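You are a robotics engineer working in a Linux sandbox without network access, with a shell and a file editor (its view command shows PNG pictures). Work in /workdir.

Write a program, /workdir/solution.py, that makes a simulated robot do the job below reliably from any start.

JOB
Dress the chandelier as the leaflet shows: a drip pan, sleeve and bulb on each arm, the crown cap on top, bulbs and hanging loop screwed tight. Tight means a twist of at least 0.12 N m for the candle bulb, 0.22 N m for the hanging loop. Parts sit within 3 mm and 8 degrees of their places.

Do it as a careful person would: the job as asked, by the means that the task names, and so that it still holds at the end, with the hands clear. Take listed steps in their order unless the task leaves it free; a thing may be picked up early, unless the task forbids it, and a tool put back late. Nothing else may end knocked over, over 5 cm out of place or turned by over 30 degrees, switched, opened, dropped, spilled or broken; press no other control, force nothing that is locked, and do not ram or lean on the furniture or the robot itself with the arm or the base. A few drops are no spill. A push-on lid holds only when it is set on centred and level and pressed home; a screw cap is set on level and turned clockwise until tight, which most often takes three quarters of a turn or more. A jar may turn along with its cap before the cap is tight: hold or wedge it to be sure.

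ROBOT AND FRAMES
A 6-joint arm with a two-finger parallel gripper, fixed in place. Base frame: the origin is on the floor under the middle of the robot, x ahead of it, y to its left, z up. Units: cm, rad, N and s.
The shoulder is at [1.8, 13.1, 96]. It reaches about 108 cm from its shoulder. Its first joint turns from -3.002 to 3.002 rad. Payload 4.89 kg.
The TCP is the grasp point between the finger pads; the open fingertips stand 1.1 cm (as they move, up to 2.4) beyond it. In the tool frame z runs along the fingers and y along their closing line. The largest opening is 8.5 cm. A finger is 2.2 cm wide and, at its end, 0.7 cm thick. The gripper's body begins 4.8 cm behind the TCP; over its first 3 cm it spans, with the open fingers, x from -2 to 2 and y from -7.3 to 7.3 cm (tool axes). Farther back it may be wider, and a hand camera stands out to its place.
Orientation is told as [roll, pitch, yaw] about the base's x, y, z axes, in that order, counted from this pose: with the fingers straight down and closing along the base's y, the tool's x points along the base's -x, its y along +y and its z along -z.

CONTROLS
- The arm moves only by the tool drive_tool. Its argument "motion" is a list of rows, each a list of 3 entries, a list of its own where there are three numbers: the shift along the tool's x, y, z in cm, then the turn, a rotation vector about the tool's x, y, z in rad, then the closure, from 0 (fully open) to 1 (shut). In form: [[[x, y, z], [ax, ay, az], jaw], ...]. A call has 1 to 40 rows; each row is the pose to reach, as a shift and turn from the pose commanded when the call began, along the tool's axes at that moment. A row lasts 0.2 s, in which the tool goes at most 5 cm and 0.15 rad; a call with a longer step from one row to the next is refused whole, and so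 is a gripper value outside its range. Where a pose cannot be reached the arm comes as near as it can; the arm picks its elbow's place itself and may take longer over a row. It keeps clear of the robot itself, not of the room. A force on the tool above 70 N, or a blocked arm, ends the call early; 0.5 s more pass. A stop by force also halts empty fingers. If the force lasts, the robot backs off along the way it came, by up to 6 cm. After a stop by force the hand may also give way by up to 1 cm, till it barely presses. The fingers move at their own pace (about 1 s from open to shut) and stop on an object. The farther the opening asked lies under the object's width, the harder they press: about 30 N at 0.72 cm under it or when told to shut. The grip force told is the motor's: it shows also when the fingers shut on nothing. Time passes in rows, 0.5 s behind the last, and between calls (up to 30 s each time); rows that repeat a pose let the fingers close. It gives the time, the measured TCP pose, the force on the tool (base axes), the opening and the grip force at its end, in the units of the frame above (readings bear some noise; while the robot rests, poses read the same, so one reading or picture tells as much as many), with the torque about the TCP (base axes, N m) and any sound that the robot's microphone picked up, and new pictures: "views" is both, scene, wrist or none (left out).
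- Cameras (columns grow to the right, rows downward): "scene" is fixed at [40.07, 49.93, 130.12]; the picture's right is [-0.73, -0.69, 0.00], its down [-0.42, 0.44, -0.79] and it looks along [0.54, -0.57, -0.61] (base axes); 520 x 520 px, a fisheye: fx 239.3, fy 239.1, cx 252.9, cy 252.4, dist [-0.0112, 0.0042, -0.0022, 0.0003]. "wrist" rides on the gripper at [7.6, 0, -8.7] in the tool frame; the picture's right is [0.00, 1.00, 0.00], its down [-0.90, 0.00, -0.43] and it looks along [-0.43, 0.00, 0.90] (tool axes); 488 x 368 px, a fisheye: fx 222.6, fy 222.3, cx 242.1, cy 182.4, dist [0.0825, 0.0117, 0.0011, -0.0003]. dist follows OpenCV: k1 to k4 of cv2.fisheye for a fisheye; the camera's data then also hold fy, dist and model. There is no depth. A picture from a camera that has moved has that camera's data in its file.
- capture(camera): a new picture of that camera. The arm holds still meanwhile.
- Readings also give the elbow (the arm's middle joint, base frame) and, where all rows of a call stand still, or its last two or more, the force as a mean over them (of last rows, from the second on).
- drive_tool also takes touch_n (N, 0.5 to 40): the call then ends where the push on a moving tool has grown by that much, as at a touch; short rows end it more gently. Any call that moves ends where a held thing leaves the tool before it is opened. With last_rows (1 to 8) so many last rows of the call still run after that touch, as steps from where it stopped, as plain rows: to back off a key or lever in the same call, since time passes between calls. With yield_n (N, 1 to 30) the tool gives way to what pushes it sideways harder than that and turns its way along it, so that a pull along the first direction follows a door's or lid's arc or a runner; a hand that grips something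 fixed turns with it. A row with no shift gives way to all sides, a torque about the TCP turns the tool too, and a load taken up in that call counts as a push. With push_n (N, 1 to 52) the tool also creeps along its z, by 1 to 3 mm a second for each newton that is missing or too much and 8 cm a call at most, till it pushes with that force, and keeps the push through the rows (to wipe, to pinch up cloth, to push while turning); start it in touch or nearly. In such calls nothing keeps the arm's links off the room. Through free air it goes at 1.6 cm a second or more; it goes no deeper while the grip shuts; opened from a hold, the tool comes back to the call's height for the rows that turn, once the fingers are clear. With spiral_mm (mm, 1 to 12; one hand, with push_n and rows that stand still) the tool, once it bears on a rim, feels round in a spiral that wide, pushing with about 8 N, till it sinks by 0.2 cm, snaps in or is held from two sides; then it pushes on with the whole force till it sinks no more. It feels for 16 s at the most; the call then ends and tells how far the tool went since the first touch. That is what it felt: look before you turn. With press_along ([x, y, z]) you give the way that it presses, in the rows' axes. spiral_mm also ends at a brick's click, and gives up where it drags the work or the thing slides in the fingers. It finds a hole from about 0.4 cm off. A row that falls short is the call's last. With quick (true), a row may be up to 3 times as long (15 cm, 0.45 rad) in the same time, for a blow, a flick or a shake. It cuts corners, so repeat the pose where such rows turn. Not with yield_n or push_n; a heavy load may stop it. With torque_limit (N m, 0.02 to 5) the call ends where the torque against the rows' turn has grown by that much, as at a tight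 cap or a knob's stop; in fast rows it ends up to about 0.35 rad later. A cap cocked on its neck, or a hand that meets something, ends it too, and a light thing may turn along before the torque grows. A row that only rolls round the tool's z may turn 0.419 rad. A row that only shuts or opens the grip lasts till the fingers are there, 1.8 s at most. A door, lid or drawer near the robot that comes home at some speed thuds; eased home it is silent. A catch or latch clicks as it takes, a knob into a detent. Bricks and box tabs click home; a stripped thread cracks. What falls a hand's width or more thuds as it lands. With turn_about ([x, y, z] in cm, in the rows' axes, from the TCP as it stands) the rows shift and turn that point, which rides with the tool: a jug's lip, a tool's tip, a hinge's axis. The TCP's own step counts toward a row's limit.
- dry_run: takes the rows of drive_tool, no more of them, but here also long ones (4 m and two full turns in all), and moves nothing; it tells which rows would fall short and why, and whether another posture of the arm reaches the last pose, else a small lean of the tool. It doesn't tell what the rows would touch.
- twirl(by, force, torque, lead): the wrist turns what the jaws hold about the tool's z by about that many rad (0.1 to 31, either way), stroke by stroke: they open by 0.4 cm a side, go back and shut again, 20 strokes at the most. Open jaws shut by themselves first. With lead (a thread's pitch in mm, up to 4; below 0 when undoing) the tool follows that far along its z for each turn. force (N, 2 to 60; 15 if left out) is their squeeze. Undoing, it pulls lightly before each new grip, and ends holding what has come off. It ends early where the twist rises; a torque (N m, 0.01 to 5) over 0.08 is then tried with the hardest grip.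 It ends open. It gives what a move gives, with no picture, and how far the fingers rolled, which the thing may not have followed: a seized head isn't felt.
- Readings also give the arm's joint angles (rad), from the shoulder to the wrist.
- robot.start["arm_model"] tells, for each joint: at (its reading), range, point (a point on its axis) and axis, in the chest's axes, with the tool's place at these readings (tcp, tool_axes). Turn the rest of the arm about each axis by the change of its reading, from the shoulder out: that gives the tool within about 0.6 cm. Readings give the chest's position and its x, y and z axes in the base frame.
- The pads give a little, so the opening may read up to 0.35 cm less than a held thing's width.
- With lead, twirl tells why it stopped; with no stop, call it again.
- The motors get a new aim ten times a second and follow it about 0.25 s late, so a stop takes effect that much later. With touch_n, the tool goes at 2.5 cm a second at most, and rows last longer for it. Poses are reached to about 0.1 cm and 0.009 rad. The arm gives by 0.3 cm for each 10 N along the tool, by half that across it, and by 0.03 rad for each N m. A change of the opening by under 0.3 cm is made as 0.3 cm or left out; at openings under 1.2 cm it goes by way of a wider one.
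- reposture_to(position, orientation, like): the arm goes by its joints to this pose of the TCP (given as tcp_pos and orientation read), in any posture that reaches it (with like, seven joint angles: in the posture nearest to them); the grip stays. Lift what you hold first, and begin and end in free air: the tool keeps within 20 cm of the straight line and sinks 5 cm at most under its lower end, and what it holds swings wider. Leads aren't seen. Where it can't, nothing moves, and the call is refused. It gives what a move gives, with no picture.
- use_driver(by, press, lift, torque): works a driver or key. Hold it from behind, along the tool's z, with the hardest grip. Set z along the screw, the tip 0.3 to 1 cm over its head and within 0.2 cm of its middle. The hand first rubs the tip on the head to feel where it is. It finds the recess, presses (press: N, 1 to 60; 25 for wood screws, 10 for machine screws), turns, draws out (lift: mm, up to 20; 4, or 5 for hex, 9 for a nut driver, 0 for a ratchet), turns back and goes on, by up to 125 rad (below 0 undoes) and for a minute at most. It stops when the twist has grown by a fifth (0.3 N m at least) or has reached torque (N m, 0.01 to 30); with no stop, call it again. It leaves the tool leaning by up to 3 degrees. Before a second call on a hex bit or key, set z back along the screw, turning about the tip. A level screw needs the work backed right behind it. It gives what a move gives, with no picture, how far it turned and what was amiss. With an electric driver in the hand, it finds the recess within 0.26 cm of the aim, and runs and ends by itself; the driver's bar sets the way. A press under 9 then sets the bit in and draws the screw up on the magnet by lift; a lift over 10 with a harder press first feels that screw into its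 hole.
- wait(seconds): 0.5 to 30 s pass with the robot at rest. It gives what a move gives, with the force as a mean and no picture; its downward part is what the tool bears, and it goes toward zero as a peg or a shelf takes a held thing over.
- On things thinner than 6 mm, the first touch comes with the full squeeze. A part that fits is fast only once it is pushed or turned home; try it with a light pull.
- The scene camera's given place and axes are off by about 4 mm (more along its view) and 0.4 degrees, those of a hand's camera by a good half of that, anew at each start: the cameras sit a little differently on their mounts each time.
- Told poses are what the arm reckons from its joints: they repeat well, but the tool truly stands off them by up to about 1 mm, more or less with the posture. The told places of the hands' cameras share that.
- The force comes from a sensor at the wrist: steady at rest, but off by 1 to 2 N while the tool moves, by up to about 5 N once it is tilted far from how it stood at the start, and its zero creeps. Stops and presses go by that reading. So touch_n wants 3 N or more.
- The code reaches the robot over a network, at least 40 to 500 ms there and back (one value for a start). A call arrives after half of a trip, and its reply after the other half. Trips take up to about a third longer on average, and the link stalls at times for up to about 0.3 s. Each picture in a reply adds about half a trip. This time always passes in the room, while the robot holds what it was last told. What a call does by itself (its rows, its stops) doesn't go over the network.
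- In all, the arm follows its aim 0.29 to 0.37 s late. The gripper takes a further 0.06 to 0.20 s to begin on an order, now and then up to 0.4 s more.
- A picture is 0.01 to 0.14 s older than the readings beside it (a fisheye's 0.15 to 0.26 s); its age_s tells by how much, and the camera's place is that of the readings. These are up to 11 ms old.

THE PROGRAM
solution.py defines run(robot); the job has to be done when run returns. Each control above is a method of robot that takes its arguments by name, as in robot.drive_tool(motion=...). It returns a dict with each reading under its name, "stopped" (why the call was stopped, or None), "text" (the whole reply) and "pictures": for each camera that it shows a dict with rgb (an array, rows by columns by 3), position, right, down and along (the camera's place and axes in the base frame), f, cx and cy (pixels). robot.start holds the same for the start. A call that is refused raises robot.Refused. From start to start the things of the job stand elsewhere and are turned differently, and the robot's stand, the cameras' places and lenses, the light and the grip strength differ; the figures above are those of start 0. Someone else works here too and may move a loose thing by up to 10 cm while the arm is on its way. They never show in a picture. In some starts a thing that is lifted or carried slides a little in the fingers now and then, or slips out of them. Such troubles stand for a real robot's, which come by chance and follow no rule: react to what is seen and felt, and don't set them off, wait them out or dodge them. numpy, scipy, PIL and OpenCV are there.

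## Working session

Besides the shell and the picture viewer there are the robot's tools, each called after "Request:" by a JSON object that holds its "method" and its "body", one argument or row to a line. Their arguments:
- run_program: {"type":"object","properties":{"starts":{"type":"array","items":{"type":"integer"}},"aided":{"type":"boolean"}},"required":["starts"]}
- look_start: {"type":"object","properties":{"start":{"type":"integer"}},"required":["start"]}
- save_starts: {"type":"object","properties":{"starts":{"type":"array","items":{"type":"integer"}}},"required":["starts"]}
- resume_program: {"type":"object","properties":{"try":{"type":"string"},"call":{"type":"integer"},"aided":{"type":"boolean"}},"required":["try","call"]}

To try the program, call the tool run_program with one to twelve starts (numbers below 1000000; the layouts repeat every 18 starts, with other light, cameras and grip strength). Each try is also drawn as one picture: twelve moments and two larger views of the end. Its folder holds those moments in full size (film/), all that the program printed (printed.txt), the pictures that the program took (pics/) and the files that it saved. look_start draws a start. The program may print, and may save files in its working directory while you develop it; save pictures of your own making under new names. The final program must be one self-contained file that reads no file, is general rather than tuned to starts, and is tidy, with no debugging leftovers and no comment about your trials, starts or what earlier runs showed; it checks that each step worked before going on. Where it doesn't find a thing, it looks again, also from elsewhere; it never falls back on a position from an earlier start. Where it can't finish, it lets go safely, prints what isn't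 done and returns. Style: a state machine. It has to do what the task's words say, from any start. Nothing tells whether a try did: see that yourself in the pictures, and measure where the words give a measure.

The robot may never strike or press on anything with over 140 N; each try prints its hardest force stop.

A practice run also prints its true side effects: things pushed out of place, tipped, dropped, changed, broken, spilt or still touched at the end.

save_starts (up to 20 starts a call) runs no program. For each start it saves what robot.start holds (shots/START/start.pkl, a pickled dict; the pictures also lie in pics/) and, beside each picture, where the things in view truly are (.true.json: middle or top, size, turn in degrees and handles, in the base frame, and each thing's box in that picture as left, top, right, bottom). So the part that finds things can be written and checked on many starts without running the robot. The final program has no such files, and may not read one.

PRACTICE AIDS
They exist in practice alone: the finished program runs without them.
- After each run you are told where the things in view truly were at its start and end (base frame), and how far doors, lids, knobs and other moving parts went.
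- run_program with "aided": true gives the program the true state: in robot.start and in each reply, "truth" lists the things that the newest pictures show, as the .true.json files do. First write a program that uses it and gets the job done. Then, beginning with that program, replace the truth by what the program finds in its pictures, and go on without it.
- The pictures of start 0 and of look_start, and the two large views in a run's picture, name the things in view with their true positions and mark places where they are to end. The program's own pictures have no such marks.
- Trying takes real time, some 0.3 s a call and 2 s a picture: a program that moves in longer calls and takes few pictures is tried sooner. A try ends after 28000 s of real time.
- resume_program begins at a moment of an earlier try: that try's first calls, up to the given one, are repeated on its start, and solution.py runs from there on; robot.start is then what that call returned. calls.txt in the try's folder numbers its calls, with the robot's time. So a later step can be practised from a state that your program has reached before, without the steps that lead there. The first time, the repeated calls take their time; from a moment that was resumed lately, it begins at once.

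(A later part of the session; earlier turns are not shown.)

```bash
cd /workdir/dev; cat src/10_head.py src/20_hand.py src/30_shapes.py src/60_arm.py
```

```text
"""Dresses a four-light chandelier: drip pans, sleeves, bulbs, crown cap, hanging loop, in the leaflet's order.

The wrist camera surveys the table and calibrates itself on the chandelier. Each part is then measured, picked,
measured again in the hand, put on and checked; bulbs and loop are turned until the wrist feels them tight.
Lengths are in cm, angles in rad, all in the base frame unless a name says otherwise.
"""
import copy
import itertools
import math
from collections import namedtuple
from dataclasses import dataclass, field

import cv2
import numpy as np
from scipy.spatial import cKDTree
from scipy.spatial.transform import Rotation

UP = np.array([0., 0., 1.])
TABLE = 74.0


# ---------------------------------------------------------------- geometry

def unit(v):
    return v / np.linalg.norm(v, axis=-1, keepdims=True)


def heading(angle):
    return np.array([math.cos(angle), math.sin(angle), 0.])


def bearing(v):
    return math.atan2(v[1], v[0])


def turn(vector):
    return Rotation.from_rotvec(vector).as_matrix()


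def turn_of(matrix):
    return Rotation.from_matrix(matrix).as_rotvec()


def axes(z, x):
    """The frame with this z axis whose x axis is nearest to x."""
    z = unit(np.asarray(z, float))
    x = unit(x - z * (x @ z))
    return np.column_stack([x, np.cross(z, x), z])


def shortest_turn(a, b):
    """The rotation that takes direction a to direction b."""
    normal = np.cross(a, b)
    sine = np.linalg.norm(normal)
    return turn(normal / max(sine, 1e-9) * math.atan2(sine, a @ b))


def hand_axes(azimuth, tilt=0., roll=0.):
    """Tool axes: the camera looks toward azimuth, the fingers swing that way by tilt, and the jaws slope by roll."""
    angles = np.stack(np.broadcast_arrays(roll, -tilt, azimuth), -1)
    return Rotation.from_euler('xyz', angles).as_matrix() * (-1, 1, -1)


class Pose(namedtuple('Pose', 'p R')):
    """A place p and axes R (as columns), or a whole array of them."""

    @staticmethod
    def stack(poses):
        return Pose(np.array([a.p for a in poses]), np.array([a.R for a in poses]))

    def at(self, index):
        return Pose(self.p[index], self.R[index])

    def __mul__(self, other):
        return Pose(self.p + (self.R @ other.p[..., None])[..., 0], self.R @ other.R)

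    def inverse(self):
        return Pose(-self.R.T @ self.p, self.R.T)

    def apply(self, points):
        return points @ self.R.T + self.p

    def moved(self, shift):
        p = self.p + shift
        return Pose(p, np.broadcast_to(self.R, p.shape + (3,)).copy())

    def turned(self, rotation, about):
        return Pose(about + rotation @ (self.p - about), rotation @ self.R)

    def blend(self, other, share):
        return Pose(self.p + share * (other.p - self.p), self.R @ turn(share * turn_of(self.R.T @ other.R)))

    def gap(self, other):
        """Distance and angle to another pose."""
        return np.linalg.norm(other.p - self.p), np.linalg.norm(turn_of(self.R.T @ other.R))


def along(poses, step, angle):
    """The straight legs between poses, cut into pieces no longer than step and angle; without the first pose."""
    cut = []
    for a, b in zip(poses, poses[1:]):
        distance, swing = a.gap(b)
        n = max(1, math.ceil(distance / step), math.ceil(swing / angle))
        cut += [a.blend(b, i / n) for i in range(1, n)] + [b]
    return cut


class Kinematics:
    """Closed-form model of the six-joint arm, sized from the robot's own description."""
    LIVE = [0, 1, 3, 4, 5, 6]
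    # The number and radius of the spheres along upper arm, elbow, forearm and the three wrist housings.
    LINKS = [(6, 7.), (2, 7.), (13, 6.4), (5, 4.7), (6, 4.7), (6, 4.5)]
    RADII = np.concatenate([[radius] * count for count, radius in LINKS])
    NEAR_HAND = np.s_[17:23]        # those of them that the hand and its camera can fold back onto

    def __init__(self, start):
        model = start['arm_model']
        point, axis = np.array(model['point'])[self.LIVE], np.array(model['axis'])[self.LIVE]
        self.low, self.high = np.array(model['range'])[self.LIVE].T
        self.origin = np.array(start['chest position']) + point[0]

        def across(v):
            return np.linalg.norm(v - axis[1] * (v @ axis[1]))
        wrist = point[4] + axis[4] * ((point[5] - point[4]) @ axis[4])
        self.upper, self.fore = across(point[2] - point[1]), across(point[3] - point[2])
        self.side = (wrist - point[0]) @ axis[1]
        self.link = across(wrist - point[3])
        self.hand = np.linalg.norm(np.array(model['tcp']) - wrist)

    def chain(self, q):
        """For joint angles (n, 6): the tool's poses, and the centres (n, m, 3) of the spheres that enclose the arm."""
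        zero = np.zeros(len(q))
        out = np.stack([np.cos(q[:, 0]), np.sin(q[:, 0]), zero], 1)
        side = np.stack([-out[:, 1], out[:, 0], zero], 1)

        def lean(a):
            return out * np.sin(a)[:, None] + UP * np.cos(a)[:, None]
        pitch = q[:, 1] + q[:, 2] - q[:, 3]
        elbow = self.origin + self.upper * lean(q[:, 1])
        end = elbow + self.fore * lean(q[:, 1] + q[:, 2])
        link = lean(pitch + np.pi / 2)
        knee = end + self.side * side
        wrist = knee + self.link * link
        z = lean(pitch + np.pi) * np.sin(q[:, 4:5]) + side * np.cos(q[:, 4:5])
        x = -link * np.cos(q[:, 5:]) - np.cross(z, link) * np.sin(q[:, 5:])
        links = [((self.origin + elbow) / 2 + 13.8 * side, elbow + 13.8 * side), (elbow + 10 * side, elbow + 4 * side),
                 (elbow + .6 * side, end + .6 * side + 1.4 * unit(end - elbow)), (end, knee),
                 (knee - 3.5 * link, wrist), (wrist - 3.5 * z, wrist + 12 * z)]
        centres = np.hstack([np.linspace(a, b, count, axis=1) for (a, b), (count, _) in zip(links, self.LINKS)])
        return Pose(wrist + self.hand * z, np.stack([x, np.cross(z, x), z], 2)), centres

    def solve(self, poses):
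        """Joint angles (n, 6) for poses, and how far (rad) each stays from limits and singular postures."""
        p, R = poses.p.reshape(-1, 3), poses.R.reshape(-1, 3, 3)
        x, z = R[:, :, 0], R[:, :, 2]
        w = p - self.hand * z - self.origin
        flat = np.maximum(np.hypot(w[:, 0], w[:, 1]), self.side + 1e-6)
        q1 = np.arctan2(w[:, 1], w[:, 0]) - np.arcsin(self.side / flat)
        out = np.stack([np.cos(q1), np.sin(q1), 0 * q1], 1)
        q5 = np.arccos(np.clip(z[:, 1] * out[:, 0] - z[:, 0] * out[:, 1], -1, 1))
        pitch = np.arctan2(-(z * out).sum(1), -z[:, 2])
        link = out * np.cos(pitch)[:, None] - UP * np.sin(pitch)[:, None]
        q6 = np.arctan2(-(x * np.cross(z, link)).sum(1), -(x * link).sum(1))
        w = w - self.link * link
        r, h = (w * out).sum(1), w[:, 2]
        bend = (r * r + h * h - self.upper ** 2 - self.fore ** 2) / (2 * self.upper * self.fore)
        q3 = np.arccos(np.clip(bend, -1, 1))
        q2 = np.arctan2(r, h) - np.arctan2(self.fore * np.sin(q3), self.upper + self.fore * np.cos(q3))
        q = np.stack([q1, q2, q3, q2 + q3 - pitch, q5, q6], 1)
        slack = np.minimum(q - self.low, self.high - q).min(1) - .04
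        return q, np.minimum.reduce([slack, q3 - .15, 2.55 - q3, q5 - .35, np.pi - .35 - q5])

    def outward(self, point):
        """The azimuth in which the arm points when the hand is over this point."""
        w = point[:2] - self.origin[:2]
        return bearing(w) - math.asin(min(1., self.side / np.linalg.norm(w)))


# ---------------------------------------------------------------- the hand

OPEN = 8.5
PAD = 1.1           # half the width of a finger pad


def fingertip(opening):
    """How far the fingertips stand beyond the TCP; the linkage pushes them out as it closes."""
    return math.sqrt(5.71 ** 2 - (opening / 2 - .54) ** 2) - 3.19


def hand_boxes(opening):
    """Boxes (n, 2, 3: low and high corner) that enclose the gripper and its camera, in the tool frame."""
    h, tip = opening / 2, fingertip(opening)
    wide = 6.4 + .12 * opening
    finger = [[(-PAD, h, tip - 1.6), (PAD, h + .8, tip)],
              [(-1.3, h, tip - 4.2), (1.3, h + 1.45, tip - 1.6)],
              [(-2, h, -4.8), (2, h + 3.2, tip - 4)],
              [(-1.45, h, -4.8), (1.45, (h + 3.2 + wide) / 2, -3.1)]]
    mirrored = [[(a[0], -b[1], a[2]), (b[0], -a[1], b[2])] for a, b in finger]
    body = [[(-2, -h - 2.8, -9.9), (2, h + 2.8, -4.8)],
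            [(-1.45, -wide, -9.9), (1.45, wide, -4.8)],
            [(-5.9, -2.2, -12.8), (3.3, 2.2, -6.4)],
            [(3.3, -1., -13.2), (7., 1., -10.5)],
            [(6.3, -1.6, -12.2), (10.2, 1.6, -8.2)]]
    return np.array(finger + mirrored + body)


def hand_gap(poses, opening, spheres):
    """How far the hand stays from some spheres in each of a row of poses, up to a few cm."""
    gap, boxes, middles = np.full(len(poses.p), 3.), hand_boxes(opening), poses.p - 4 * poses.R[:, :, 2]
    spheres = spheres[((spheres[:, :3] > middles.min(0) - 17) & (spheres[:, :3] < middles.max(0) + 17)).all(1)]
    local = np.float32(spheres[:, :3]) @ np.float32(poses.R) - np.float32(poses.p[:, None] @ poses.R)
    x, y, z = local[..., 0], local[..., 1], local[..., 2]
    pose, sphere = np.nonzero((abs(x - 2) < 11) & (abs(y) < 10.5) & (abs(z + 5.5) < 11))
    x, y, z = (abs(v[pose, sphere] - np.float32((low + high) / 2)[:, None]) - np.float32((high - low) / 2)[:, None]
               for v, (low, high) in zip((x, y, z), boxes.T))
    outside = np.sqrt(np.maximum(x, 0) ** 2 + np.maximum(y, 0) ** 2 + np.maximum(z, 0) ** 2)
    np.minimum.at(gap, pose, (outside + np.minimum(np.maximum(np.maximum(x, y), z), 0)).min(0) - spheres[sphere, 3])
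    return gap
# ---------------------------------------------------------------- the things

def lathe(*profile, at=(0, 0)):
    """Points on the surface of revolution with these (radius, height) corners."""
    a = np.linspace(0, 2 * np.pi, 40, endpoint=False)
    return np.vstack([np.column_stack([at[0] + r * np.cos(a), at[1] + r * np.sin(a), 0 * a + z]) for r, z in profile])


def corners(low, high):
    return np.array(list(itertools.product(*zip(low, high))), float)


def hoop(radius, z, size, n):
    """Spheres (rows of x, y, z, radius) round a level circle."""
    return np.array([[*(radius * heading(2 * np.pi * i / n))[:2], z, size] for i in range(n)])


def beads(*path):
    """Overlapping spheres along a path of (x, y, z, radius)."""
    path = np.array(path, float)
    return np.vstack([np.linspace(a, b, 2 + int(np.linalg.norm((b - a)[:3]) / min(a[3], b[3])), endpoint=False)
                      for a, b in zip(path, path[1:])] + [path[-1:]])


def slab(length, width, top, size):
    """Spheres that fill a plate up to its top."""
    x, y = (np.linspace(size * .8 - s / 2, s / 2 - size * .8, round(s / size / 1.3)) for s in (length, width))
    return np.array([[a, b, top - size * .85, size] for a in x for b in y])


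def placed(pose, spheres):
    return np.column_stack([pose.apply(spheres[:, :3]), spheres[:, 3]])


def fourfold(spheres):
    return np.vstack([placed(Pose(np.zeros(3), turn(UP * i * np.pi / 2)), spheres) for i in range(4)])


# A shape has convex pieces, each with its colour, for its outline; spheres for clearance; and its ways of resting.
# A part's own z is its axis, and its origin is the end that goes on first.
@dataclass(eq=False)
class Shape:
    name: str
    pieces: list
    spheres: np.ndarray
    rests: list = field(default_factory=list)


UPRIGHT = Pose(np.zeros(3), np.eye(3))


def upside_down(height):
    return Pose(UP * height, turn([np.pi, 0, 0]))


def lying(middle, height, droop=0.):
    """Resting along x, with the axis at this height at its middle."""
    R = turn([0, np.pi / 2 + droop, 0]) @ turn(UP * np.pi / 2)
    return Pose(UP * height - R @ (UP * middle), R)


GLASS = [(.9, 2.2), (1.42, 3.3), (1.68, 4.3), (1.74, 5.15), (1.66, 6.1), (1.42, 7.2), (.92, 8.5), (.28, 9.6), (.1, 9.7)]
RING = placed(Pose(UP * 3.9, turn([np.pi / 2, 0, 0])), hoop(1.695, 0, .385, 32))
BALL = np.array([heading(i * 2.4) * math.sqrt(1 - z * z) + UP * z for i, z in enumerate(np.linspace(-1, 1, 60))])

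PAN = Shape('drip pan', [('bronze', lathe((1.9, 0), (2.81, .75), (2.81, 1.6)))],
            np.vstack([hoop(2.4, 1.2, .45, 24), hoop(1.6, .55, .5, 14)]), [UPRIGHT, upside_down(1.6)])
SLEEVE = Shape('candle sleeve', [('pale', lathe((1.26, 0), (1.26, 7.12)))],
               np.vstack([beads((0, 0, 1.2, 1.28), (0, 0, 5.9, 1.28)), hoop(.9, 6.8, .38, 10), hoop(.9, .3, .38, 10)]),
               [UPRIGHT, lying(3.55, 1.2)])
BULB = Shape('candle bulb', [('white', lathe(*GLASS)), ('white', lathe((.85, 1.5), (.9, 2.3))),
                             ('pale', lathe((.25, 0), (.53, .4), (.53, 1.6)))],
             beads((0, 0, .5, .58), (0, 0, 1.3, .6), (0, 0, 2.2, 1.05), (0, 0, 3.5, 1.45), (0, 0, 5.15, 1.75),
                   (0, 0, 7, 1.42), (0, 0, 8.4, .92), (0, 0, 9.3, .42)), [lying(4.85, 1.73)])
CAP = Shape('crown cap', [('bronze', lathe((2.38, 0), (2.38, .91), (.9, 1.5)))],
            np.vstack([hoop(1.98, .48, .47, 20), hoop(1.1, .9, .55, 10)]), [UPRIGHT, upside_down(1.5)])
LOOP = Shape('hanging loop', [('pale', lathe((1.4, 0), (1.4, .9), (1.15, 1.55), (.7, 2.2))),
                              ('pale', (RING[:, None, :3] + .385 * BALL).reshape(-1, 3))],
             np.vstack([RING, hoop(.97, .45, .47, 10), [[0, 0, 1.15, 1.2]]]), [lying(3., 1., .227), UPRIGHT])
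ORDER = [PAN] * 4 + [SLEEVE] * 4 + [BULB] * 4 + [CAP, LOOP]

SOCKET_RADIUS, SOCKET_TOP, STUD_TOP = 14., 15.88, 25.92
SOCKET = Shape('socket', [('dark', lathe((.9, 8.78), (.9, SOCKET_TOP)))],
               np.vstack([beads((0, 0, 9.4, .95), (0, 0, SOCKET_TOP - .9, .95)), hoop(.6, SOCKET_TOP - .3, .35, 8)]))
STUD = Shape('stud', [('brass', lathe((.47, 23.3), (.47, STUD_TOP)))],
             beads((0, 0, 23.5, .5), (0, 0, STUD_TOP - .4, .5)))
SOCKETS = Shape('sockets', [('dark', SOCKET.pieces[0][1] + SOCKET_RADIUS * heading(i * np.pi / 2)) for i in range(4)],
                fourfold(SOCKET.spheres + (SOCKET_RADIUS, 0, 0, 0)))
DIAGONAL = Pose(np.zeros(3), turn(UP * np.pi / 4))
ARM = [(2.4, 6), (3.4, 7), (4.65, 7.3), (5.7, 6.55), (8.2, 4), (9.5, 3), (11, 2.6), (12.5, 3.05), (13.4, 4.2),
       (14, 6.3), (14, 8)]
WIRE = [(7.4, 4.9), (6.5, 7.85), (5.9, 11.1), (5.4, 18.1), (4.9, 20.4), (3.75, 21.7), (2.3, 22.1)]
BRANCH = np.vstack([beads(*((r, 0, z, .48) for r, z in ARM)), beads(*((r, 0, z, .45) for r, z in WIRE)),
                    hoop(.8, 8.4, .45, 8) + (SOCKET_RADIUS, 0, 0, 0), [[6.9, 0, .75, .58]]])
STEM = np.vstack([beads((0, 0, 1, 1.7), (0, 0, 6, 2.1)), hoop(2, 7.4, .7, 14), beads((0, 0, 8, .9), (0, 0, 21, .9)),
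                  hoop(1.3, 22.5, .85, 10), hoop(1.3, 21.6, .85, 10)])
FOOT = Shape('foot', [('dark', DIAGONAL.apply(corners((-6, -6, 0), (6, 6, .6))))],
             placed(DIAGONAL, slab(12, 12, .85, .6)))
CHANDELIER = Shape('chandelier', SOCKETS.pieces + STUD.pieces + FOOT.pieces,
                   np.vstack([SOCKETS.spheres, STUD.spheres, fourfold(BRANCH), STEM, FOOT.spheres]))

BLOCK = Shape('bulb block', [('wood', corners((-14, -3, 0), (14, 3, 2.6)))],
              np.vstack([slab(28, 6, 2.6, .65), slab(28, 6, 1.4, .65)]))
BOARD = Shape('peg board', [('wood', corners((-14, -3, 0), (14, 3, 1.2)))],
              np.vstack([slab(28, 6, 1.2, .65)] + [[[x, 0, 2.1, .75]] for x in (-11, -3.65, 3.65, 11)]))
LEANING = Pose(np.array([0, 9.1, 12.7]), turn([.947, 0, 0]))
LEAFLET = Shape('leaflet', [('white', LEANING.apply(corners((-20.9, -15.6, -.1), (20.9, 15.6, 0)))),
                            ('white', corners((-20.9, 0, 0), (20.9, 18.2, .1)))],
                np.vstack([placed(LEANING, slab(42.4, 31.8, .4, 1.4)), beads((-20, 2, 0, 1.3), (-20, 17.5, 0, 1.3)),
                           beads((20, 2, 0, 1.3), (20, 17.5, 0, 1.3))]))


def station(height, tilt=0.):
    return Pose(UP * height, turn([tilt, 0, 0]))


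# A grip closes across the z axis of a frame in the part, centred on its origin unless aside says otherwise. Its pitch,
# in degrees, is the angle between the fingers and this axis, positive with the camera low: best, least and greatest.
# Skew is how many degrees the pads may be off parallel to it.
# A part goes onto the chandelier only in a firm grip; the others serve to move it out of a corner.
Grip = namedtuple('Grip', 'frame width best least most firm skew aside', defaults=(False, 0., 0.))
EYE = station(3.9, -1.798)
GRIPS = {PAN: [Grip(station(1.3), 5.55, 0, 0, 48, True), Grip(station(.4, np.pi), 5.55, 45, 0, 50)],
         SLEEVE: [Grip(station(6.), 2.5, 10, 0, 150, True, 7), Grip(station(4.4), 2.5, 45, 30, 150, True, 7)],
         BULB: [Grip(station(5.15), 3.45, 45, 0, 150, True), Grip(station(7.2), 3.3, 90, 25, 150),
                Grip(station(3.2), 3.3, 90, 25, 150), Grip(station(.3), 1.3, 90, 60, 155)],
         CAP: [Grip(station(.7), 4.7, 0, 0, 30, True), Grip(station(.9), 4.7, 30, 30, 55),
               Grip(station(.3, np.pi), 4.7, 48, 0, 55)],
         LOOP: [Grip(station(.7), 2.6, 68, 60, 155, True), Grip(station(.3), 2.8, 110, 60, 160, skew=15),
                Grip(EYE, 4.15, 0, 0, 30), Grip(EYE, 1.45, 0, 0, 30, aside=1.4), Grip(EYE, 1.45, 0, 0, 30, aside=-1.4)]}
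# A loop that stands on its nut is taken from above, with its ring between the fingers; on the stud also from the side.
STRADDLES = [Grip(station(.7), 2.6, 15, 0, 45, True), GRIPS[LOOP][0]]
# A sleeve is taken by its very end, straight or slanting, to lengthen the hand.
HOOKS = [Grip(station(6.9), 2.5, pitch, abs(pitch) - 15, abs(pitch) + 15) for pitch in (0, 40, -40, 70, -70)]

# An upturned part topples right way up when it is set on edge, tilted by no more than this.
TOPPLES = {PAN: 1.32, CAP: 1.05}

# How a part is mounted: what shows of its post; and the heights of its origin above the table where it meets the
# post, below which it is surely on, where it comes to rest, and where it ends.
Mount = namedtuple('Mount', 'post entry caught rest home')
SLEEVED = Shape('sleeved socket', [('pale', lathe((1.26, 9.4), (1.26, 16.27)))], SOCKET.spheres)
CAPPED = Shape('capped stud', STUD.pieces + [('bronze', CAP.pieces[0][1] + UP * 23.27)], STUD.spheres)
MOUNTS = {PAN: Mount(SOCKET, SOCKET_TOP, 13., 8.8, 8.8),
          SLEEVE: Mount(SOCKET, SOCKET_TOP, 12.5, 9.15, 9.15),
          BULB: Mount(SLEEVED, 16.3, 15.95, 15.55, 14.85),
          CAP: Mount(STUD, STUD_TOP, 23.9, 23.27, 23.27),
          LOOP: Mount(CAPPED, STUD_TOP, 25.78, 25.6, 24.7)}

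# How a part is screwed: the height on it that the fingertips reach down to, its width there, the openings that hold
# and clear it, the hand's tilts in degrees, the thread's lead per turn, and the twist in N m that it is given.
Thread = namedtuple('Thread', 'height width holding clearing tilts lead twist')
NOTCHES = 144       # steps of the hand in one turn
THREADS = {BULB: Thread(3.9, 3.45, 2.8, 5., (0, 8, 16, 24, 32, 40), .25, .19),
           LOOP: Thread(2.75, .77, 0., 5.5, (0,), .15, .38)}
# ---------------------------------------------------------------- moving

class Mishap(Exception):
    """A step did not go as planned."""


class Arm:
    """Sends the tool along paths of base-frame poses and keeps the latest readings."""

    def __init__(self, robot):
        self.robot = robot
        self.closure = 0.
        self.read(robot.start)
        self.aim = self.pose

    def read(self, reply):
        self.pose = Pose(np.array(reply['tcp_pos'], float),
                         Rotation.from_euler('xyz', reply['orientation']).as_matrix() * (-1, 1, -1))
        self.opening, self.squeeze = reply['gripper_width'], reply['gripper_force']
        self.force, self.torque = np.array(reply['contact_force'], float), np.array(reply['torque'], float)
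        self.stopped = reply['stopped']

    def send(self, poses, **limits):
        """One call with these rows. Rows count from the commanded pose, which has to be reckoned along."""
        back = self.aim.inverse()
        rows = [[(back * a).p.tolist(), turn_of((back * a).R).tolist(), self.closure] for a in poses]
        self.read(self.robot.drive_tool(motion=rows, **limits))
        distance, angle = poses[-1].gap(self.pose)
        arrived = not self.stopped and distance < .8 + .01 * self.aim.gap(poses[-1])[0] and angle < .1
        if self.stopped and 'measured' not in self.stopped:
            passed = [self.aim] + along([self.aim] + poses, .05, .005)
            self.aim = min(passed, key=lambda a: np.dot(a.gap(self.pose), (1, 10)))
        else:
            self.aim = poses[-1] if arrived else self.pose
        return arrived

    def anchor(self):
        """Counts the next move from where the tool truly is, which takes out the error of the moves before."""
        self.aim = self.pose

    def follow(self, poses, step=4.5, angle=.14, **limits):
        """Goes through the poses in straight legs; tells whether the tool got to the end."""
        rows = along([self.aim] + list(poses), step, angle)
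        while rows:
            n = next((i for i, a in enumerate(rows) if i == 39 or self.aim.gap(a)[1] > 2.8), len(rows))
            now, rows = rows[:n], rows[n:]
            if not self.send(now if rows else now + now[-1:], **limits):
                return False
        return True

    def creep(self, poses, step=.4, touch=8):
        """The same, slowly, and only until the tool touches something."""
        return self.follow(poses, step, step / 12, touch_n=touch)

    def feel(self):
        """Presses down lightly and feels round in a spiral; tells whether the load came to be held from the sides."""
        self.send([self.aim] * 3, push_n=6, spiral_mm=4, press_along=(-UP @ self.aim.R).tolist())
        self.anchor()
        return 'two sides' in (self.stopped or '')

    def twist(self, axis, readings=1):
        """The torque about the upright through this point, as the mean of some readings."""
        total = 0.
        for i in range(readings):
            if i:
                self.send([self.aim])
            total += self.torque[2] + np.cross(self.pose.p - axis, self.force)[2] / 100
        return total / readings

    def jaws(self, opening):
        self.closure = float(np.clip(1 - opening / OPEN, 0, 1))
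        self.send([self.aim] * 3)
```

```bash
cd /workdir/dev; cat src/50_world.py; cat r8.py r2.py
```

```text
# ---------------------------------------------------------------- what is where

class Thing:
    """A shape in its place."""

    def __init__(self, shape, pose):
        self.shape, self.pose = shape, pose
        self.slack = shape in THREADS       # it still has to be screwed tight
        self.studied = False                # it has been measured from several sides

    @property
    def spheres(self):
        return placed(self.pose, self.shape.spheres)

    @property
    def middle(self):
        return self.spheres[:, :3].mean(0)

    @property
    def lowest(self):
        return (self.spheres[:, 2] - self.spheres[:, 3]).min()

    @property
    def upturned(self):
        return self.shape in TOPPLES and self.pose.R[2, 2] < 0

    @property
    def symmetric(self):
        """It looks the same from all sides."""
        return abs(self.pose.R[2, 2]) > .9 and self.shape is not LOOP

    @property
    def grips(self):
        return STRADDLES if self.shape is LOOP and self.pose.R[2, 2] > .8 else GRIPS[self.shape]

    @property
    def leaning(self):
        """It rests in none of its usual ways."""
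        tilts = np.arccos(np.clip([pose.R[2, 2] for pose in [self.pose, UPRIGHT] + self.shape.rests], -1, 1))
        return abs(tilts[1:] - tilts[0]).min() > .13


def reversed_pose(shape, pose):
    """The pose of a lying part that is turned end for end."""
    middle = (shape.spheres[:, 2].max() + .4) / 2 + .3 * (shape is BULB)
    return pose.turned(turn(UP * np.pi), pose.apply(UP * middle))


def touching(a, b):
    """How far two sets of spheres stay apart; below zero where they overlap."""
    return (np.linalg.norm(a[:, None, :3] - b[:, :3], axis=2) - a[:, None, 3] - b[:, 3]).min()


def largest_patch(cells, grain):
    """The largest connected patch of marked cells, without what is thinner than grain; all cells if there is none."""
    cells = cv2.morphologyEx(np.uint8(cells), cv2.MORPH_OPEN, np.ones((grain, grain)))
    count, labels, stats, _ = cv2.connectedComponentsWithStats(cells)
    return labels == (1 + stats[1:, 4].argmax() if count > 1 else 0)


class World:
    """The table, the chandelier, the furnishings and the parts, as last seen."""
    # What is searched for: the shape, its way of resting, the height looked at, the turns tried, and the least score.
    SEARCHES = [(BULB, 0, 1.75, 15, .35), (PAN, 0, 1.1, 1, .25), (CAP, 0, 1., 1, .25),
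                (SLEEVE, 0, 5., 1, .2), (SLEEVE, 1, 1.3, 12, .3), (LOOP, 0, 1., 24, .3), (LOOP, 1, 2.6, 16, .35)]

    def __init__(self):
        self.chandelier = self.table = self.half = None
        self.furnishings, self.loose, self.fitted = [], [], []
        self.failed = []        # tool poses in which taking or putting on a part went wrong
        self.chance = np.random.default_rng(0)

    def failures(self, thing):
        return sum(np.linalg.norm(pose.p - thing.middle) < 6 for pose in self.failed)

    def things(self, *without):
        return [t for t in [self.chandelier] + self.furnishings + self.fitted + self.loose if t and t not in without]

    def spheres(self, *without):
        return np.vstack([t.spheres for t in self.things(*without)] + [np.zeros((0, 4))])

    def posts(self, shape):
        """The points on the table under the posts that still lack a part of this shape."""
        spots = [SOCKET_RADIUS * heading(i * np.pi / 2) for i in range(4)] if ORDER.count(shape) > 1 else [np.zeros(3)]
        return [p for p in self.chandelier.pose.apply(np.array(spots))
                if not any(t.shape is shape and np.linalg.norm((t.pose.p - p)[:2]) < 3 for t in self.fitted)]

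    def post_under(self, thing):
        """The point under the post on which a loose part stands upright; None if it stands on none."""
        foot = thing.pose.p - UP * MOUNTS[thing.shape].rest
        spots = [spot for spot in self.posts(thing.shape) if np.linalg.norm(spot - foot) < 1.1]
        return spots[0] if spots and thing.pose.R[2, 2] > .98 else None

    def put_on(self, thing, spot, R):
        """Notes that a part now rests on the post over this point, turned about like these axes."""
        self.loose.remove(thing)
        self.fitted.append(thing)
        thing.pose = Pose(spot + UP * MOUNTS[thing.shape].rest, axes(UP, R[:, 0]))

    def masks(self, views, things):
        """For each view the pixels that these things leave clear; the chandelier's flat foot hides nothing."""
        spheres = np.vstack([t.spheres[t.spheres[:, 2] > TABLE + .6] if t is self.chandelier else t.spheres
                             for t in things])
        return [view.clear_of(spheres) for view in views]

    def sight(self, view, target, *without):
        """The pixels of a view in which nothing stands before the target, given as spheres."""
        spheres = self.spheres(*without)
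        distances, to_target = (np.linalg.norm(s[:, :3] - view.camera.p, axis=1) for s in (spheres, target))
        spheres = spheres[(distances < to_target.mean()) & (spheres[:, 2] > target[:, 2].min())]
        apart = (np.linalg.norm(spheres[:, None, :3] - target[:, :3], axis=2) - target[:, 3]).min(1) > .5
        return view.clear_of(spheres[apart])

    def on_table(self, points, margin=0.):
        return (abs((points - self.table.p) @ self.table.R)[..., :2] + margin < self.half).all(-1)

    def ground(self, point):
        """The height of the highest thing that may bear a part at this place."""
        x, y, _ = abs(self.chandelier.pose.inverse().apply(point))
        tops = [t.shape.pieces[0][1][:, 2].max() for t in self.furnishings
                if t.shape is not LEAFLET and (abs(t.pose.inverse().apply(point))[:2] < (15, 4)).all()]
        return TABLE + max(tops + [.75 * (x + y < 9.9)])

    def find_chandelier(self, views):
        plan = Plan(views, [v.free for v in views], (-60, -110), (120, 110), .5)
        yaws = np.radians(np.arange(0, 90, 2))
        fits = [fit(CHANDELIER, pose, views) for pose in plan.search(SOCKETS, UPRIGHT, 13, yaws, .3, 4)]
        fits = [f for f in fits if f.match > .4 and f.seen > 1]
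        if fits:
            self.chandelier = Thing(CHANDELIER, max(fits, key=lambda f: f.match).pose)
        return bool(fits)

    def find_furnishings(self, views):
        """The table's edges, the two wooden racks and the leaflet."""
        centre, self.furnishings = self.chandelier.pose.p, []
        masks = self.masks(views, [self.chandelier] + self.fitted)
        plan = Plan(views, masks, centre - 85, centre + 85, .5)
        top = plan.grid[largest_patch(plan.layer(TABLE, 'table') > .4, 5)]
        middle, size, angle = cv2.minAreaRect(np.float32(top[:, :2]))
        back = heading(math.radians(angle + 90 * (size[0] > size[1])))
        self.table = Pose(np.array([*middle, TABLE]), axes(UP, np.cross(back, UP) * np.sign(back[:2] @ middle)))
        self.half = np.array([max(size), min(size)]) / 2
        for pose in plan.search(BLOCK, UPRIGHT, 2, np.radians(np.arange(0, 180, 5)), .42, 4, self.on_table):
            fits = {shape: fit(shape, pose, views, masks, spans=(6, 4, 3, 2, 1, 1)) for shape in (BLOCK, BOARD)}
            shape, found = max(fits.items(), key=lambda item: item[1].match)
            if found.match > .5 and all(t.shape is not shape for t in self.furnishings):
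                self.furnishings.append(Thing(shape, found.pose))
        masks = self.masks(views, [self.chandelier] + self.fitted + self.furnishings)
        plan = Plan(views, masks, centre - 85, centre + 85, .5)
        yaws = bearing(self.table.R[:, 0]) + np.radians(np.arange(-60, 61, 3))
        fits = [fit(LEAFLET, pose, views, masks, (3, 3, .005, 1e-4, 1e-4, 1), spans=(12, 8, 6, 4, 3, 2, 1, 1))
                for pose in plan.search(LEAFLET, UPRIGHT, 0, yaws, .4, 3, lambda p: self.on_table(p, 12), 'other')]
        self.furnishings += [Thing(LEAFLET, f.pose) for f in sorted(fits, key=lambda f: -f.match)[:1]]

    @staticmethod
    def measure(shape, pose, views, masks, spans=SPANS):
        """Fits a resting part, either way up; one that rests on something else may be at any height."""
        thing, contrast = Thing(shape, pose), ANY_CONTRAST if pose.p[2] > TABLE + 7 else None
        rise, lean = (.2, .06) if thing.leaning else (.1, .01) if thing.lowest > TABLE + .3 else (.005, 1e-4)
        spread = (1, 1, rise, lean, lean, 1e-4 if thing.symmetric else 1)
        fits = [fit(shape, pose, views, masks, spread, spans=spans, contrast=contrast)]
        if shape in TOPPLES and not thing.leaning:
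            flipped = pose * shape.rests[1]
            fits.append(fit(shape, flipped, views, masks, spread, spans=(8, 6) + spans, contrast=contrast))
        fits = [f._replace(match=f.match - .1 * Thing(shape, f.pose).upturned) for f in fits]
        return max(fits, key=lambda f: f.match - .3 * abs(Thing(shape, f.pose).lowest - thing.lowest))

    @staticmethod
    def measure_freely(shape, starts, views, masks):
        """The best fit, at any slant, from some rough starts."""
        def loosely(start, spans):
            contrast = ANY_CONTRAST if start.p[2] > TABLE + 7 else None
            found = fit(shape, start, views, masks, (1, 1, 1, .4, .4, .4), spans=spans, contrast=contrast)
            return found._replace(match=found.match - .1 - (Thing(shape, found.pose).lowest < TABLE - .35))
        rough = sorted((loosely(start, (8, 5, 4, 3, 2)) for start in starts), key=lambda f: f.match)[-3:]
        return max((loosely(found.pose, (2, 1.5, 1, 1)) for found in rough), key=lambda f: f.match)

    def measure_leaning(self, shape, pose, views, masks):
        """Fits a part that may have come to rest on something."""
        middle, sides = Thing(shape, pose).middle, [pose] + [pose * shape.rests[-1]] * (shape in TOPPLES)
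        starts = [side.turned(turn(slant * heading(i * np.pi / 2)), middle).moved(UP * rise)
                  for side in sides for slant, rise, i in [(0, .7, 0), (0, 2.6, 0)] + [(.45, 1., i) for i in range(4)]]
        return self.measure_freely(shape, starts, views, masks)

    def measure_askew(self, thing, views):
        """Fits a part that may hang askew on the top of its post."""
        shape, top = thing.shape, np.append(thing.pose.p[:2], TABLE + MOUNTS[thing.shape].entry - .1)
        masks = [self.sight(view, placed(UPRIGHT.moved(top), shape.spheres), thing) for view in views]
        starts = [Pose(top, turn(.33 * heading(i * np.pi / 3)) @ turn(UP * k * np.pi / 6))
                  for i in range(6) for k in range(6 if shape is LOOP else 1)]
        return self.measure_freely(shape, starts, views, masks)

    def measure_nearby(self, thing, view):
        """Fits a resting part in a close picture; if it has rolled or been nudged, its surroundings are searched."""
        shape, masks = thing.shape, [self.sight(view, thing.spheres, thing)]
        found = self.measure(shape, thing.pose, [view], masks)
        if found.match > .65:
            return found
        others, yaws = self.spheres(thing), (0,) if thing.symmetric else (-.35, 0, .35)
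        starts = [thing.pose.turned(turn(UP * yaw), thing.middle).moved((x, y, 0))
                  for x, y, yaw in itertools.product(np.arange(-2, 3), np.arange(-2, 3), yaws)]
        fits = [self.measure(shape, start, [view], masks, spans=(8, 6) + SPANS) for start in starts]
        fits = [f for f in fits if f.match > max(.6, found.match + .15) and f.seen > .5
                and touching(placed(f.pose, shape.spheres), others) > -.8]
        return max([found] + fits, key=lambda f: f.match)

    def measure_on_post(self, thing, views, highest=0.):
        """Fits a part that is on its post, where it may have turned, or sit higher than thought, up to this height."""
        shape, fits = thing.shape, []
        spread = (.08, .08, .2, .02, .02, .2 if shape is LOOP else 1e-4)
        yaws = np.arange(8 if shape is LOOP else 1) * np.pi / 8
        for rise, yaw in itertools.product(np.arange(0, max(highest - thing.pose.p[2], .1), .5), yaws):
            pose = thing.pose.turned(turn(UP * yaw), thing.pose.p).moved(UP * rise)
            masks = [self.sight(view, placed(pose, shape.spheres), thing) for view in views]
            found = [fit(shape, pose, views, masks, spread, contrast=contrast) for contrast in (None, ANY_CONTRAST)]
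            fits += [(f.match - .08 * (rise > 0) - .08 * (yaw > 0) - (f.seen < .3), f) for f in found]
        return max(fits, key=lambda f: f[0])[1]

    def find_parts(self, views, leaning):
        """Looks for the parts that are not yet fitted, also for leaning ones if so told; tells whether it found all.

        A part that stays missing keeps its last place, to be kept clear of and looked at from close by."""
        tall = [self.chandelier] + self.fitted + [t for t in self.furnishings if t.shape is LEAFLET]
        masks = self.masks(views, tall)
        reach = self.table.apply(corners((*-self.half, 0), (*self.half, 0)))
        plan, candidates = Plan(views, masks, reach.min(0) - 3, reach.max(0) + 3, .3), []
        before, self.loose, wanted = self.loose, [], list(ORDER)
        for thing in self.fitted:
            wanted.remove(thing.shape)
        for shape, rest, z, turns, floor in (s for s in self.SEARCHES if s[0] in wanted):
            yaws = np.arange(turns) * (2 if shape is LOOP else 1) * np.pi / turns
            count = 24 if z > 3 else 12
            for pose in plan.search(shape, shape.rests[rest], z, yaws, floor, count, lambda p: self.on_table(p, -1)):
                starts = [pose] + [reversed_pose(shape, pose)] * (shape is BULB)
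                for start, lift in itertools.product(starts, {0., self.ground(Thing(shape, pose).middle) - TABLE}):
                    candidates.append((shape, self.measure(shape, start.moved(UP * lift), views, masks)))
        candidates += [(t.shape, self.measure(t.shape, t.pose, views, masks)) for t in before]

        def vacant(shape, found):
            return shape in wanted and touching(placed(found.pose, shape.spheres), self.spheres()) > -.8
        for threshold in (.72, .55):
            if threshold < .7:
                masks = self.masks(views, tall + self.loose)
                candidates = [(s, self.measure(s, f.pose, views, masks)) for s, f in candidates
                              if s in wanted and f.match > .15]
                doubtful = sorted((c for c in candidates if leaning and vacant(*c)), key=lambda c: -c[1].match)[:12]
                candidates += [(s, self.measure_leaning(s, f.pose, views, masks)) for s, f in doubtful]
            for shape, found in sorted(candidates, key=lambda c: -c[1].match):
                if found.match > threshold and found.seen > .8 and vacant(shape, found):
                    self.loose.append(Thing(shape, found.pose))
                    wanted.remove(shape)
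        self.loose += [t for t in before if t.shape in wanted
                       and not any(np.linalg.norm(t.middle - new.middle) < 2 for new in self.loose)]
        return not wanted
from r2 import *
for s in (122,14,32,50):
  for f in sorted(glob.glob(f'/workdir/runs/038_start{s}/pick*.pkl'),key=lambda f:int(f.split('pick')[-1][:-4])):
    W,K,pose,op,empty,laden=loadpick(f)
    t=min(W.loose,key=lambda t:np.linalg.norm(t.spheres[:,:3]-pose.apply(UP*1.5),axis=1).min());S=Space(K,W,t)
    t0=time.time();way=S.eased([pose]+empty,op,t);dt=time.time()-t0
    own=placed(t.pose,dense) if t.shape is SLEEVE else t.spheres
    o=[]
    for w in ([pose]+empty,way):
        P=Pose.stack([pose]+along(w,.1,.01));o+=[hand_gap(P,op,own).min(),S.clearance(P,op).min()]
    print(s,t.shape.name,op,np.round(o,2),len(empty)+1,len(way),'%.1f s'%dt)
from p0 import *
def loadpick(f):
    d=pickle.load(open(f,'rb'));W=World()
    T=[Thing(SH[n],Pose(*p)) for n,p in d['things']]
    W.chandelier=T[0];W.furnishings=[t for t in T if t.shape in (BLOCK,BOARD,LEAFLET)];W.loose=[t for t in T if t.shape in ORDER]
    W.table=Pose(*d['table'][0]);W.half=d['table'][1]
    return W,Kinematics(d['start']),Pose(*d['pick'][0]),d['pick'][1],[Pose(*p) for p in d['pick'][2]],[Pose(*p) for p in d['pick'][3]]
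dense=np.column_stack([lathe(*[(1.26,z) for z in np.linspace(0,7.12,30)]),np.zeros(1200)])
if __name__=='__main__':
  for s in (122,14,32,50):
    fs=sorted(glob.glob(f'/workdir/runs/038_start{s}/pick*.pkl'),key=lambda f:int(f.split('pick')[-1][:-4]))
    W,K,pose,op,empty,laden=loadpick(fs[-1])
    t=min(W.loose,key=lambda t:np.linalg.norm(t.middle-(92.4,-19,78.3)))
    P=Pose.stack([pose]+along([pose]+empty,.25,.02))
    print(s,len(empty),op,'z',pose.R[:,2],'y',pose.R[:,1])
    a=hand_gap(P,op,placed(t.pose,dense));b=hand_gap(P,op,t.spheres);c=Space(K,W,t).clearance(P,op)
    loc=[P.at(i).inverse().apply(t.pose.apply(UP*7.12)) for i in range(len(a))]
    for i in range(0,min(len(a),20)):print('  ',P.p[i],'true %.2f model %.2f rest %.2f'%(a[i],b[i],c[i]),loc[i])
```

```bash
cd /workdir; ls runs/041_start14/pics | tail -8; ls runs/041_start50/pics | tail -8; cat dev/sheet.py; tail -25 runs/041_start122/log.txt; tail -25 runs/041_start86/log.txt; tail -24 runs/041_start32/log.txt
```

```text
118_wrist.json
118_wrist.png
120_wrist.json
120_wrist.png
133_wrist.json
133_wrist.png
137_wrist.json
137_wrist.png
124_wrist.json
124_wrist.png
137_wrist.json
137_wrist.png
143_wrist.json
143_wrist.png
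145_wrist.json
145_wrist.png
import cv2, numpy as np, sys
def sheet(items,out='/tmp/a.png',cols=4):
    ims=[]
    for run,n in items:
        im=cv2.imread(f'/workdir/runs/{run}/pics/{n:03d}_wrist.png')
        cv2.putText(im,f'{run[9:]}:{n}',(180,360),0,0.8,(0,255,255),2)
        ims.append(im)
    while len(ims)%cols: ims.append(np.zeros_like(ims[0]))
    cv2.imwrite(out,np.vstack([np.hstack(ims[i:i+cols]) for i in range(0,len(ims),cols)]))
if __name__=='__main__':sheet(eval(sys.argv[1]),*sys.argv[2:3])
   pick aside=True cost 7.0 h 6.0 w 2.5 pitch -2 open 3.2 at [ 92.29 -18.95  78.36]
   #74 n3 [ 66.39 -21.4   82.88] e [-0.15  0.01  0.  ] [-4 -5  7] F [-1.2 -1.4  0.4] T [ 0.08 -0.06  0.13] w 3.19 0.0 
   #75 n34 [ 66.44 -21.46 114.85] e [ 0.05 -0.06 -0.03] [0 0 0] F [-0.8 -1.4  0.3] T [ 0.08 -0.03  0.13] w 3.19 0.1 
   #76 n39 [ 82.   -28.26 110.8 ] e [ 0.03 -0.02 -0.02] [-2  1 -1] F [-1.  -1.   0.8] T [ 0.07 -0.05  0.09] w 3.19 0.0 
   #77 n39 [ 94.99 -27.65 100.88] e [ 0.07  0.01 -0.05] [1 2 0] F [-0.3  0.1  0.3] T [-0.05 -0.03  0.03] w 3.19 0.0 
   #78 n31 [100.19 -22.63  91.05] e [ 0.03  0.06 -0.07] [3 1 0] F [ 0.5 -0.2  0.4] T [0.02 0.08 0.01] w 3.19 0.0 
   #79 n5 [ 98.44 -19.24  85.13] e [-0.01  0.   -0.04] [-1 -1 -1] F [-0.3  0.  -0.1] T [-0.02 -0.04  0.03] w 3.19 0.1 
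   near pic18 candle sleeve match 0.93 seen 1.00 at [ 92.38 -18.99  78.28] moved [ 0.08 -0.04 -0.08] [-0.1  0.1 -0. ] T[92.4, -19.0, 78.3] -27.0 0 d=[ 0.02 -0.01  0.02]
   #81 n39 touch_ [ 93.13 -20.02  83.86] e [ 0.01 -0.05  0.02] [2 0 1] F [ 0.1  0.2 -0.2] T [-0.03  0.02  0.02] w 3.19 0.0 
   #82 n8 touch_ [ 92.93 -19.61  82.18] e [ 0.05  0.03 -0.02] [3 2 2] F [0.1 0.2 0.1] T [-0.03  0.02  0.02] w 3.19 0.0 
   cpu 5
== grip call 82 clock 309.6 candle sleeve fitted 0 
   near pic19 candle sleeve match 0.93 seen 0.57 at [ 92.36 -18.95  78.26] moved [-0.02  0.03 -0.02] [-0.1 -0.   0. ] T[92.4, -19.0, 78.3] -27.0 0 d=[ 0.04 -0.05  0.04]
   #84 n3 [ 92.93 -19.62  82.2 ] e [0.05 0.02 0.  ] [3 2 2] F [ 0.1  0.3 -0.1] T [-0.04  0.    0.01] w 2.43 20.6 
   #85 n16 touch_ [ 98.33 -18.93  85.81] e [ 0.04  0.04 -0.04] [ 2 -2 -2] F [0.4 0.7 0. ] T [-0.12  0.06 -0.01] w 2.43 21.1 
== carry call 85 clock 316.0 candle sleeve fitted 0 
   #86 n9 [ 97.6  -19.14 102.19] e [ 0.12 -0.01  0.06] [-2  4 -1] F [ 0.5 -0.2 -0.5] T [ 0.    0.06 -0.01] w 2.43 20.9 
   #87 n39 [86.68 18.77 89.5 ] e [-0.12 -0.07  0.03] [4 6 0] F [0.1 0.  0.3] T [-0.01  0.01  0.01] w 2.43 20.6 
   #88 n7 [82.67 23.69 87.65] e [-0.12 -0.06  0.07] [2 6 2] F [-0.1  0.2  0.1] T [-0.02 -0.02  0.03] w 2.43 20.9 
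== set_down call 88 clock 329.5 candle sleeve fitted 0 
   #89 n14 touch_ [82.67 23.68 82.66] e [-0.12 -0.07  0.08] [2 6 2] F [-0.1 -0.4  0.7] T [ 0.05 -0.01  0.01] w 2.43 21.2 
   #90 n14 touch_ [82.67 23.68 81.43] e [-0.12 -0.07  0.15] [2 6 2] F [-0.5  0.5  1.5] T [-0.07 -0.06  0.02] w 2.43 20.5 
   #91 n3 [82.66 23.68 81.4 ] e [-0.13 -0.07  0.12] [2 6 2] F [-0.3  0.4  0.5] T [-0.06 -0.04  0.02] w 4.12 0.0 
   #92 n12 touch_ [82.69 23.54 86.31] e [-0.14 -0.04  0.03] [2 6 2] F [-0.2  0.8  0. ] T [-0.11 -0.03  0.01] w 4.12 0.1 
   near pic20 candle sleeve match 0.87 seen 1.00 at [82.49 24.76 77.64] moved [-0.06  0.22 -0.  ] [-0. -0.  0.] T[82.5, 24.6, 77.5] -51.0 0 d=[ 0.01 -0.16 -0.14]
   pick aside=True cost 6.7 h 6.0 w 2.5 pitch -2 open 3.2 at [ 92.34 -19.11  78.38]
   #80 n3 [ 79.12 -54.24  83.59] e [ 0.05  0.   -0.05] [0 2 3] F [ 1.2 -1.  -0.5] T [ 0.1   0.16 -0.09] w 3.17 0.2 
   #81 n6 [ 79.12 -54.23  90.57] e [-0.    0.01 -0.02] [0 0 0] F [ 0.9  0.  -1. ] T [-0.06  0.12 -0.06] w 3.17 0.1 
   #82 n32 [100.88 -25.85  96.39] e [ 0.02 -0.01  0.1 ] [-1 -3 -1] F [ 0.7 -0.4  1.1] T [0.12 0.2  0.03] w 3.17 0.1 
   #83 n9 [ 98.41 -18.93  86.43] e [ 0.09 -0.04  0.09] [-2 -9 -5] F [ 0.5 -0.5  0.7] T [0.12 0.09 0.02] w 3.17 0.1 
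   near pic20 candle sleeve match 0.94 seen 1.00 at [ 92.4  -19.18  78.28] moved [ 0.07 -0.08 -0.1 ] [-0.2 -0.1 -0. ] T[92.4, -19.0, 78.3] -27.0 0 d=[-0.    0.18  0.02]
   #85 n39 touch_ [ 92.87 -19.85  83.18] e [-0.03 -0.    0.05] [0 4 3] F [ 0.2 -0.3  0.3] T [0.06 0.05 0.01] w 3.17 0.1 
   #86 n4 touch_ [ 92.88 -19.83  82.15] e [ 0.02 -0.03  0.08] [5 1 0] F [-0.1 -0.3  0.1] T [ 0.06 -0.01  0.  ] w 3.17 0.0 
   cpu 5
== grip call 86 clock 337.7 candle sleeve fitted 0 
   near pic21 candle sleeve match 0.92 seen 0.46 at [ 92.35 -19.14  78.25] moved [-0.05  0.04 -0.02] [-0.1  0.   0. ] T[92.4, -19.0, 78.3] -27.0 0 d=[0.05 0.14 0.05]
   #88 n3 touch_ [ 92.78 -19.77  82.01] e [-0.02 -0.02 -0.04] [-2  5  0] F [0.2 0.2 0. ] T [0.01 0.04 0.03] w 3.17 0.1 
   #89 n3 [ 92.78 -19.77  82.04] e [-0.02 -0.02 -0.01] [-2  5  0] F [0.3 0.  0.4] T [0.05 0.03 0.02] w 2.39 18.1 
   #90 n19 touch_ [ 99.35 -16.13  85.93] e [-0.03  0.04 -0.06] [ 2  2 -2] F [-0.2 -0.3  0.3] T [0.05 0.04 0.03] w 2.39 17.8 
== carry call 90 clock 347.9 candle sleeve fitted 0 
   #91 n7 [100.45 -18.86  94.22] e [-0.01  0.02 -0.04] [-5  0  3] F [-0.6 -0.5  0.6] T [0.08 0.   0.01] w 2.39 18.1 
   #92 n39 [90.02 10.03 94.78] e [-0.15 -0.   -0.1 ] [-2  3  5] F [-0.1 -0.1 -0.1] T [0.05 0.04 0.  ] w 2.39 17.7 
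   #93 n20 [79.41 20.87 94.23] e [-0.15 -0.08 -0.19] [-5  0  6] F [ 0.5  0.3 -0.5] T [-0.01  0.11  0.02] w 2.39 17.8 
   #94 n6 [79.43 20.9  87.24] e [-0.13 -0.05 -0.18] [-5  0  6] F [ 0.2 -0.2  0.4] T [0.03 0.04 0.01] w 2.39 18.2 
== set_down call 94 clock 367.0 candle sleeve fitted 0 
   #95 n14 touch_ [79.42 20.87 82.23] e [-0.14 -0.08 -0.19] [-5  0  6] F [ 0.4 -0.1  0.7] T [0.02 0.08 0.02] w 2.39 18.3 
   #96 n14 touch_ [79.43 20.89 81.21] e [-0.13 -0.06  0.09] [-5  0  6] F [0.4 0.1 0.5] T [-0.01  0.09  0.01] w 2.39 16.7 row 14: the force on the tool changed by as much a
   #97 n3 [79.43 20.9  81.21] e [-0.13 -0.05 -0.01] [-5  0  6] F [0.6 0.2 0.5] T [-0.01  0.11  0.01] w 4.08 0.0 
   #98 n13 touch_ [79.35 20.73 86.21] e [-0.18 -0.05 -0.01] [-5  0  6] F [ 0.   0.3 -0.6] T [-0.03  0.03 -0.02] w 4.08 0.0 
   near pic22 candle sleeve match 0.93 seen 1.00 at [79.68 21.79 77.64] moved [ 0.07  0.18 -0.  ] [-0. -0.  0.] T[79.7, 21.8, 77.5] -74.0 0 d=[ 0.02  0.01 -0.14]
   pick aside=True cost 5.7 h 0.3 w 1.3 pitch 61 open 2.4 at [ 77.72 -15.6   75.73]
   #55 n3 [ 78.84 -58.11  82.55] e [-0.05 -0.04 -0.01] [ 1  0 -6] F [ 0.4  0.2 -0.1] T [-0.02  0.04 -0.04] w 2.4 0.1 
   #56 n39 [ 81.16 -38.53  91.66] e [ 0.01  0.06 -0.02] [-4  3  6] F [ 0.7 -0.3 -0.6] T [ 0.01  0.04 -0.02] w 2.4 0.2 
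   #57 n36 [ 73.88 -18.35  97.49] e [-0.12 -0.01 -0.04] [-1  2  1] F [ 0.6 -0.1 -1.3] T [-0.01 -0.05 -0.02] w 2.4 0.2 
   #58 n14 [ 73.91 -18.31  83.47] e [-0.09  0.03 -0.06] [-1  2  1] F [ 1.   0.5 -0.4] T [-0.05  0.1  -0.05] w 2.4 0.0 
   near pic15 candle bulb match 0.84 seen 0.73 at [ 77.63 -15.56  75.73] moved [-0.06  0.04  0.  ] [0.  0.  0.2] T[77.7, -15.6, 75.7] 130.0 90 d=[ 0.07 -0.04 -0.03]
   #60 n38 touch_ [ 79.15 -19.06  77.5 ] e [-0.02 -0.05 -0.02] [-2 -1 -1] F [0.4 0.3 0.4] T [-0.03  0.1  -0.04] w 2.4 0.0 
   cpu 5
== grip call 60 clock 225.6 candle bulb fitted 0 
   near pic16 candle bulb match 0.50 seen 0.34 at [ 77.74 -15.39  75.73] moved [-0.18 -0.05  0.  ] [-0.  -0.  -4.3] T[77.7, -15.6, 75.7] 130.0 90 d=[-0.04 -0.21 -0.03]
   #62 n3 [ 79.15 -19.06  77.52] e [-0.02 -0.05  0.  ] [-3 -3  0] F [0.1 0.5 0.4] T [-0.04  0.07 -0.05] w 1.17 19.5 
   #63 n19 touch_ [ 76.33 -18.66  85.6 ] e [-0.04 -0.02 -0.  ] [-3 -3  0] F [ 0.7  0.  -1.2] T [-0.04 -0.02 -0.02] w 1.17 19.9 
== carry call 63 clock 232.3 candle bulb fitted 0 
   #64 n7 [ 75.52 -23.43  83.56] e [ 0.02 -0.04  0.01] [ 1  0 -2] F [ 0.9  0.5 -0.3] T [-0.07  0.12 -0.06] w 1.17 19.9 
== set_down call 64 clock 234.4 candle bulb fitted 0 
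   #65 n14 touch_ [ 75.56 -23.43  78.53] e [ 0.06 -0.04 -0.02] [1 0 0] F [0.4 0.7 0.1] T [-0.1   0.09 -0.08] w 1.17 19.3 
   #66 n14 touch_ [ 75.5  -23.41  77.46] e [-0.   -0.02  0.21] [ 3 -1 -1] F [ 0.5 -0.1  3.4] T [0.12 0.12 0.  ] w 1.17 20.1 
   #67 n3 [ 75.56 -23.34  77.3 ] e [0.06 0.05 0.05] [ 3 -1 -1] F [1.4 0.3 1.1] T [-0.01  0.07 -0.02] w 2.91 0.0 
   #68 n16 touch_ [ 73.07 -23.07  83.79] e [ 0.02 -0.01 -0.01] [ 3 -1 -1] F [ 1.3 -0.2 -0.5] T [0.   0.11 0.  ] w 2.91 0.1 
   near pic17 candle bulb match 0.01 seen 0.45 at [ 73.96 -19.94  75.75] moved [-0.21 -0.19 -0.  ] [ 0.   0.  -3.1] T[73.0, -20.3, 75.7] -137.0 90 d=[-0.96 -0.36 -0.05]
!! MISHAP set_down Mishap('the candle bulb is not where it was laid')
== finish call 69 clock 246.9 candle bulb fitted 0 
   #70 n39 [ 68.25 -21.01 104.71] e [0.03 0.09 0.  ] [-3  1  2] F [-0.1  0.2 -0.2] T [-0.03 -0.03 -0.03] w 2.91 0.1 
   #71 n27 [ 53.27 -13.07 121.42] e [ 0.04 -0.03  0.05] [2 0 3] F [-0.3 -0.4 -0.4] T [ 0.08 -0.04 -0.03] w 2.91 0.1 
```

```bash
cd /workdir/dev; python3 sheet.py "[('041_start14',133),('041_start14',137),('041_start50',143),('041_start50',145)]"; ls ../runs/041_start14/film ../runs/041_start32/pics | tail -30
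```

```text
009_wrist.json
009_wrist.png
012_wrist.json
012_wrist.png
015_wrist.json
015_wrist.png
017_wrist.json
017_wrist.png
020_wrist.json
020_wrist.png
023_wrist.json
023_wrist.png
031_wrist.json
031_wrist.png
034_wrist.json
034_wrist.png
052_wrist.json
052_wrist.png
062_wrist.json
062_wrist.png
064_wrist.json
064_wrist.png
075_wrist.json
075_wrist.png
082_wrist.json
082_wrist.png
085_wrist.json
085_wrist.png
094_wrist.json
094_wrist.png
```

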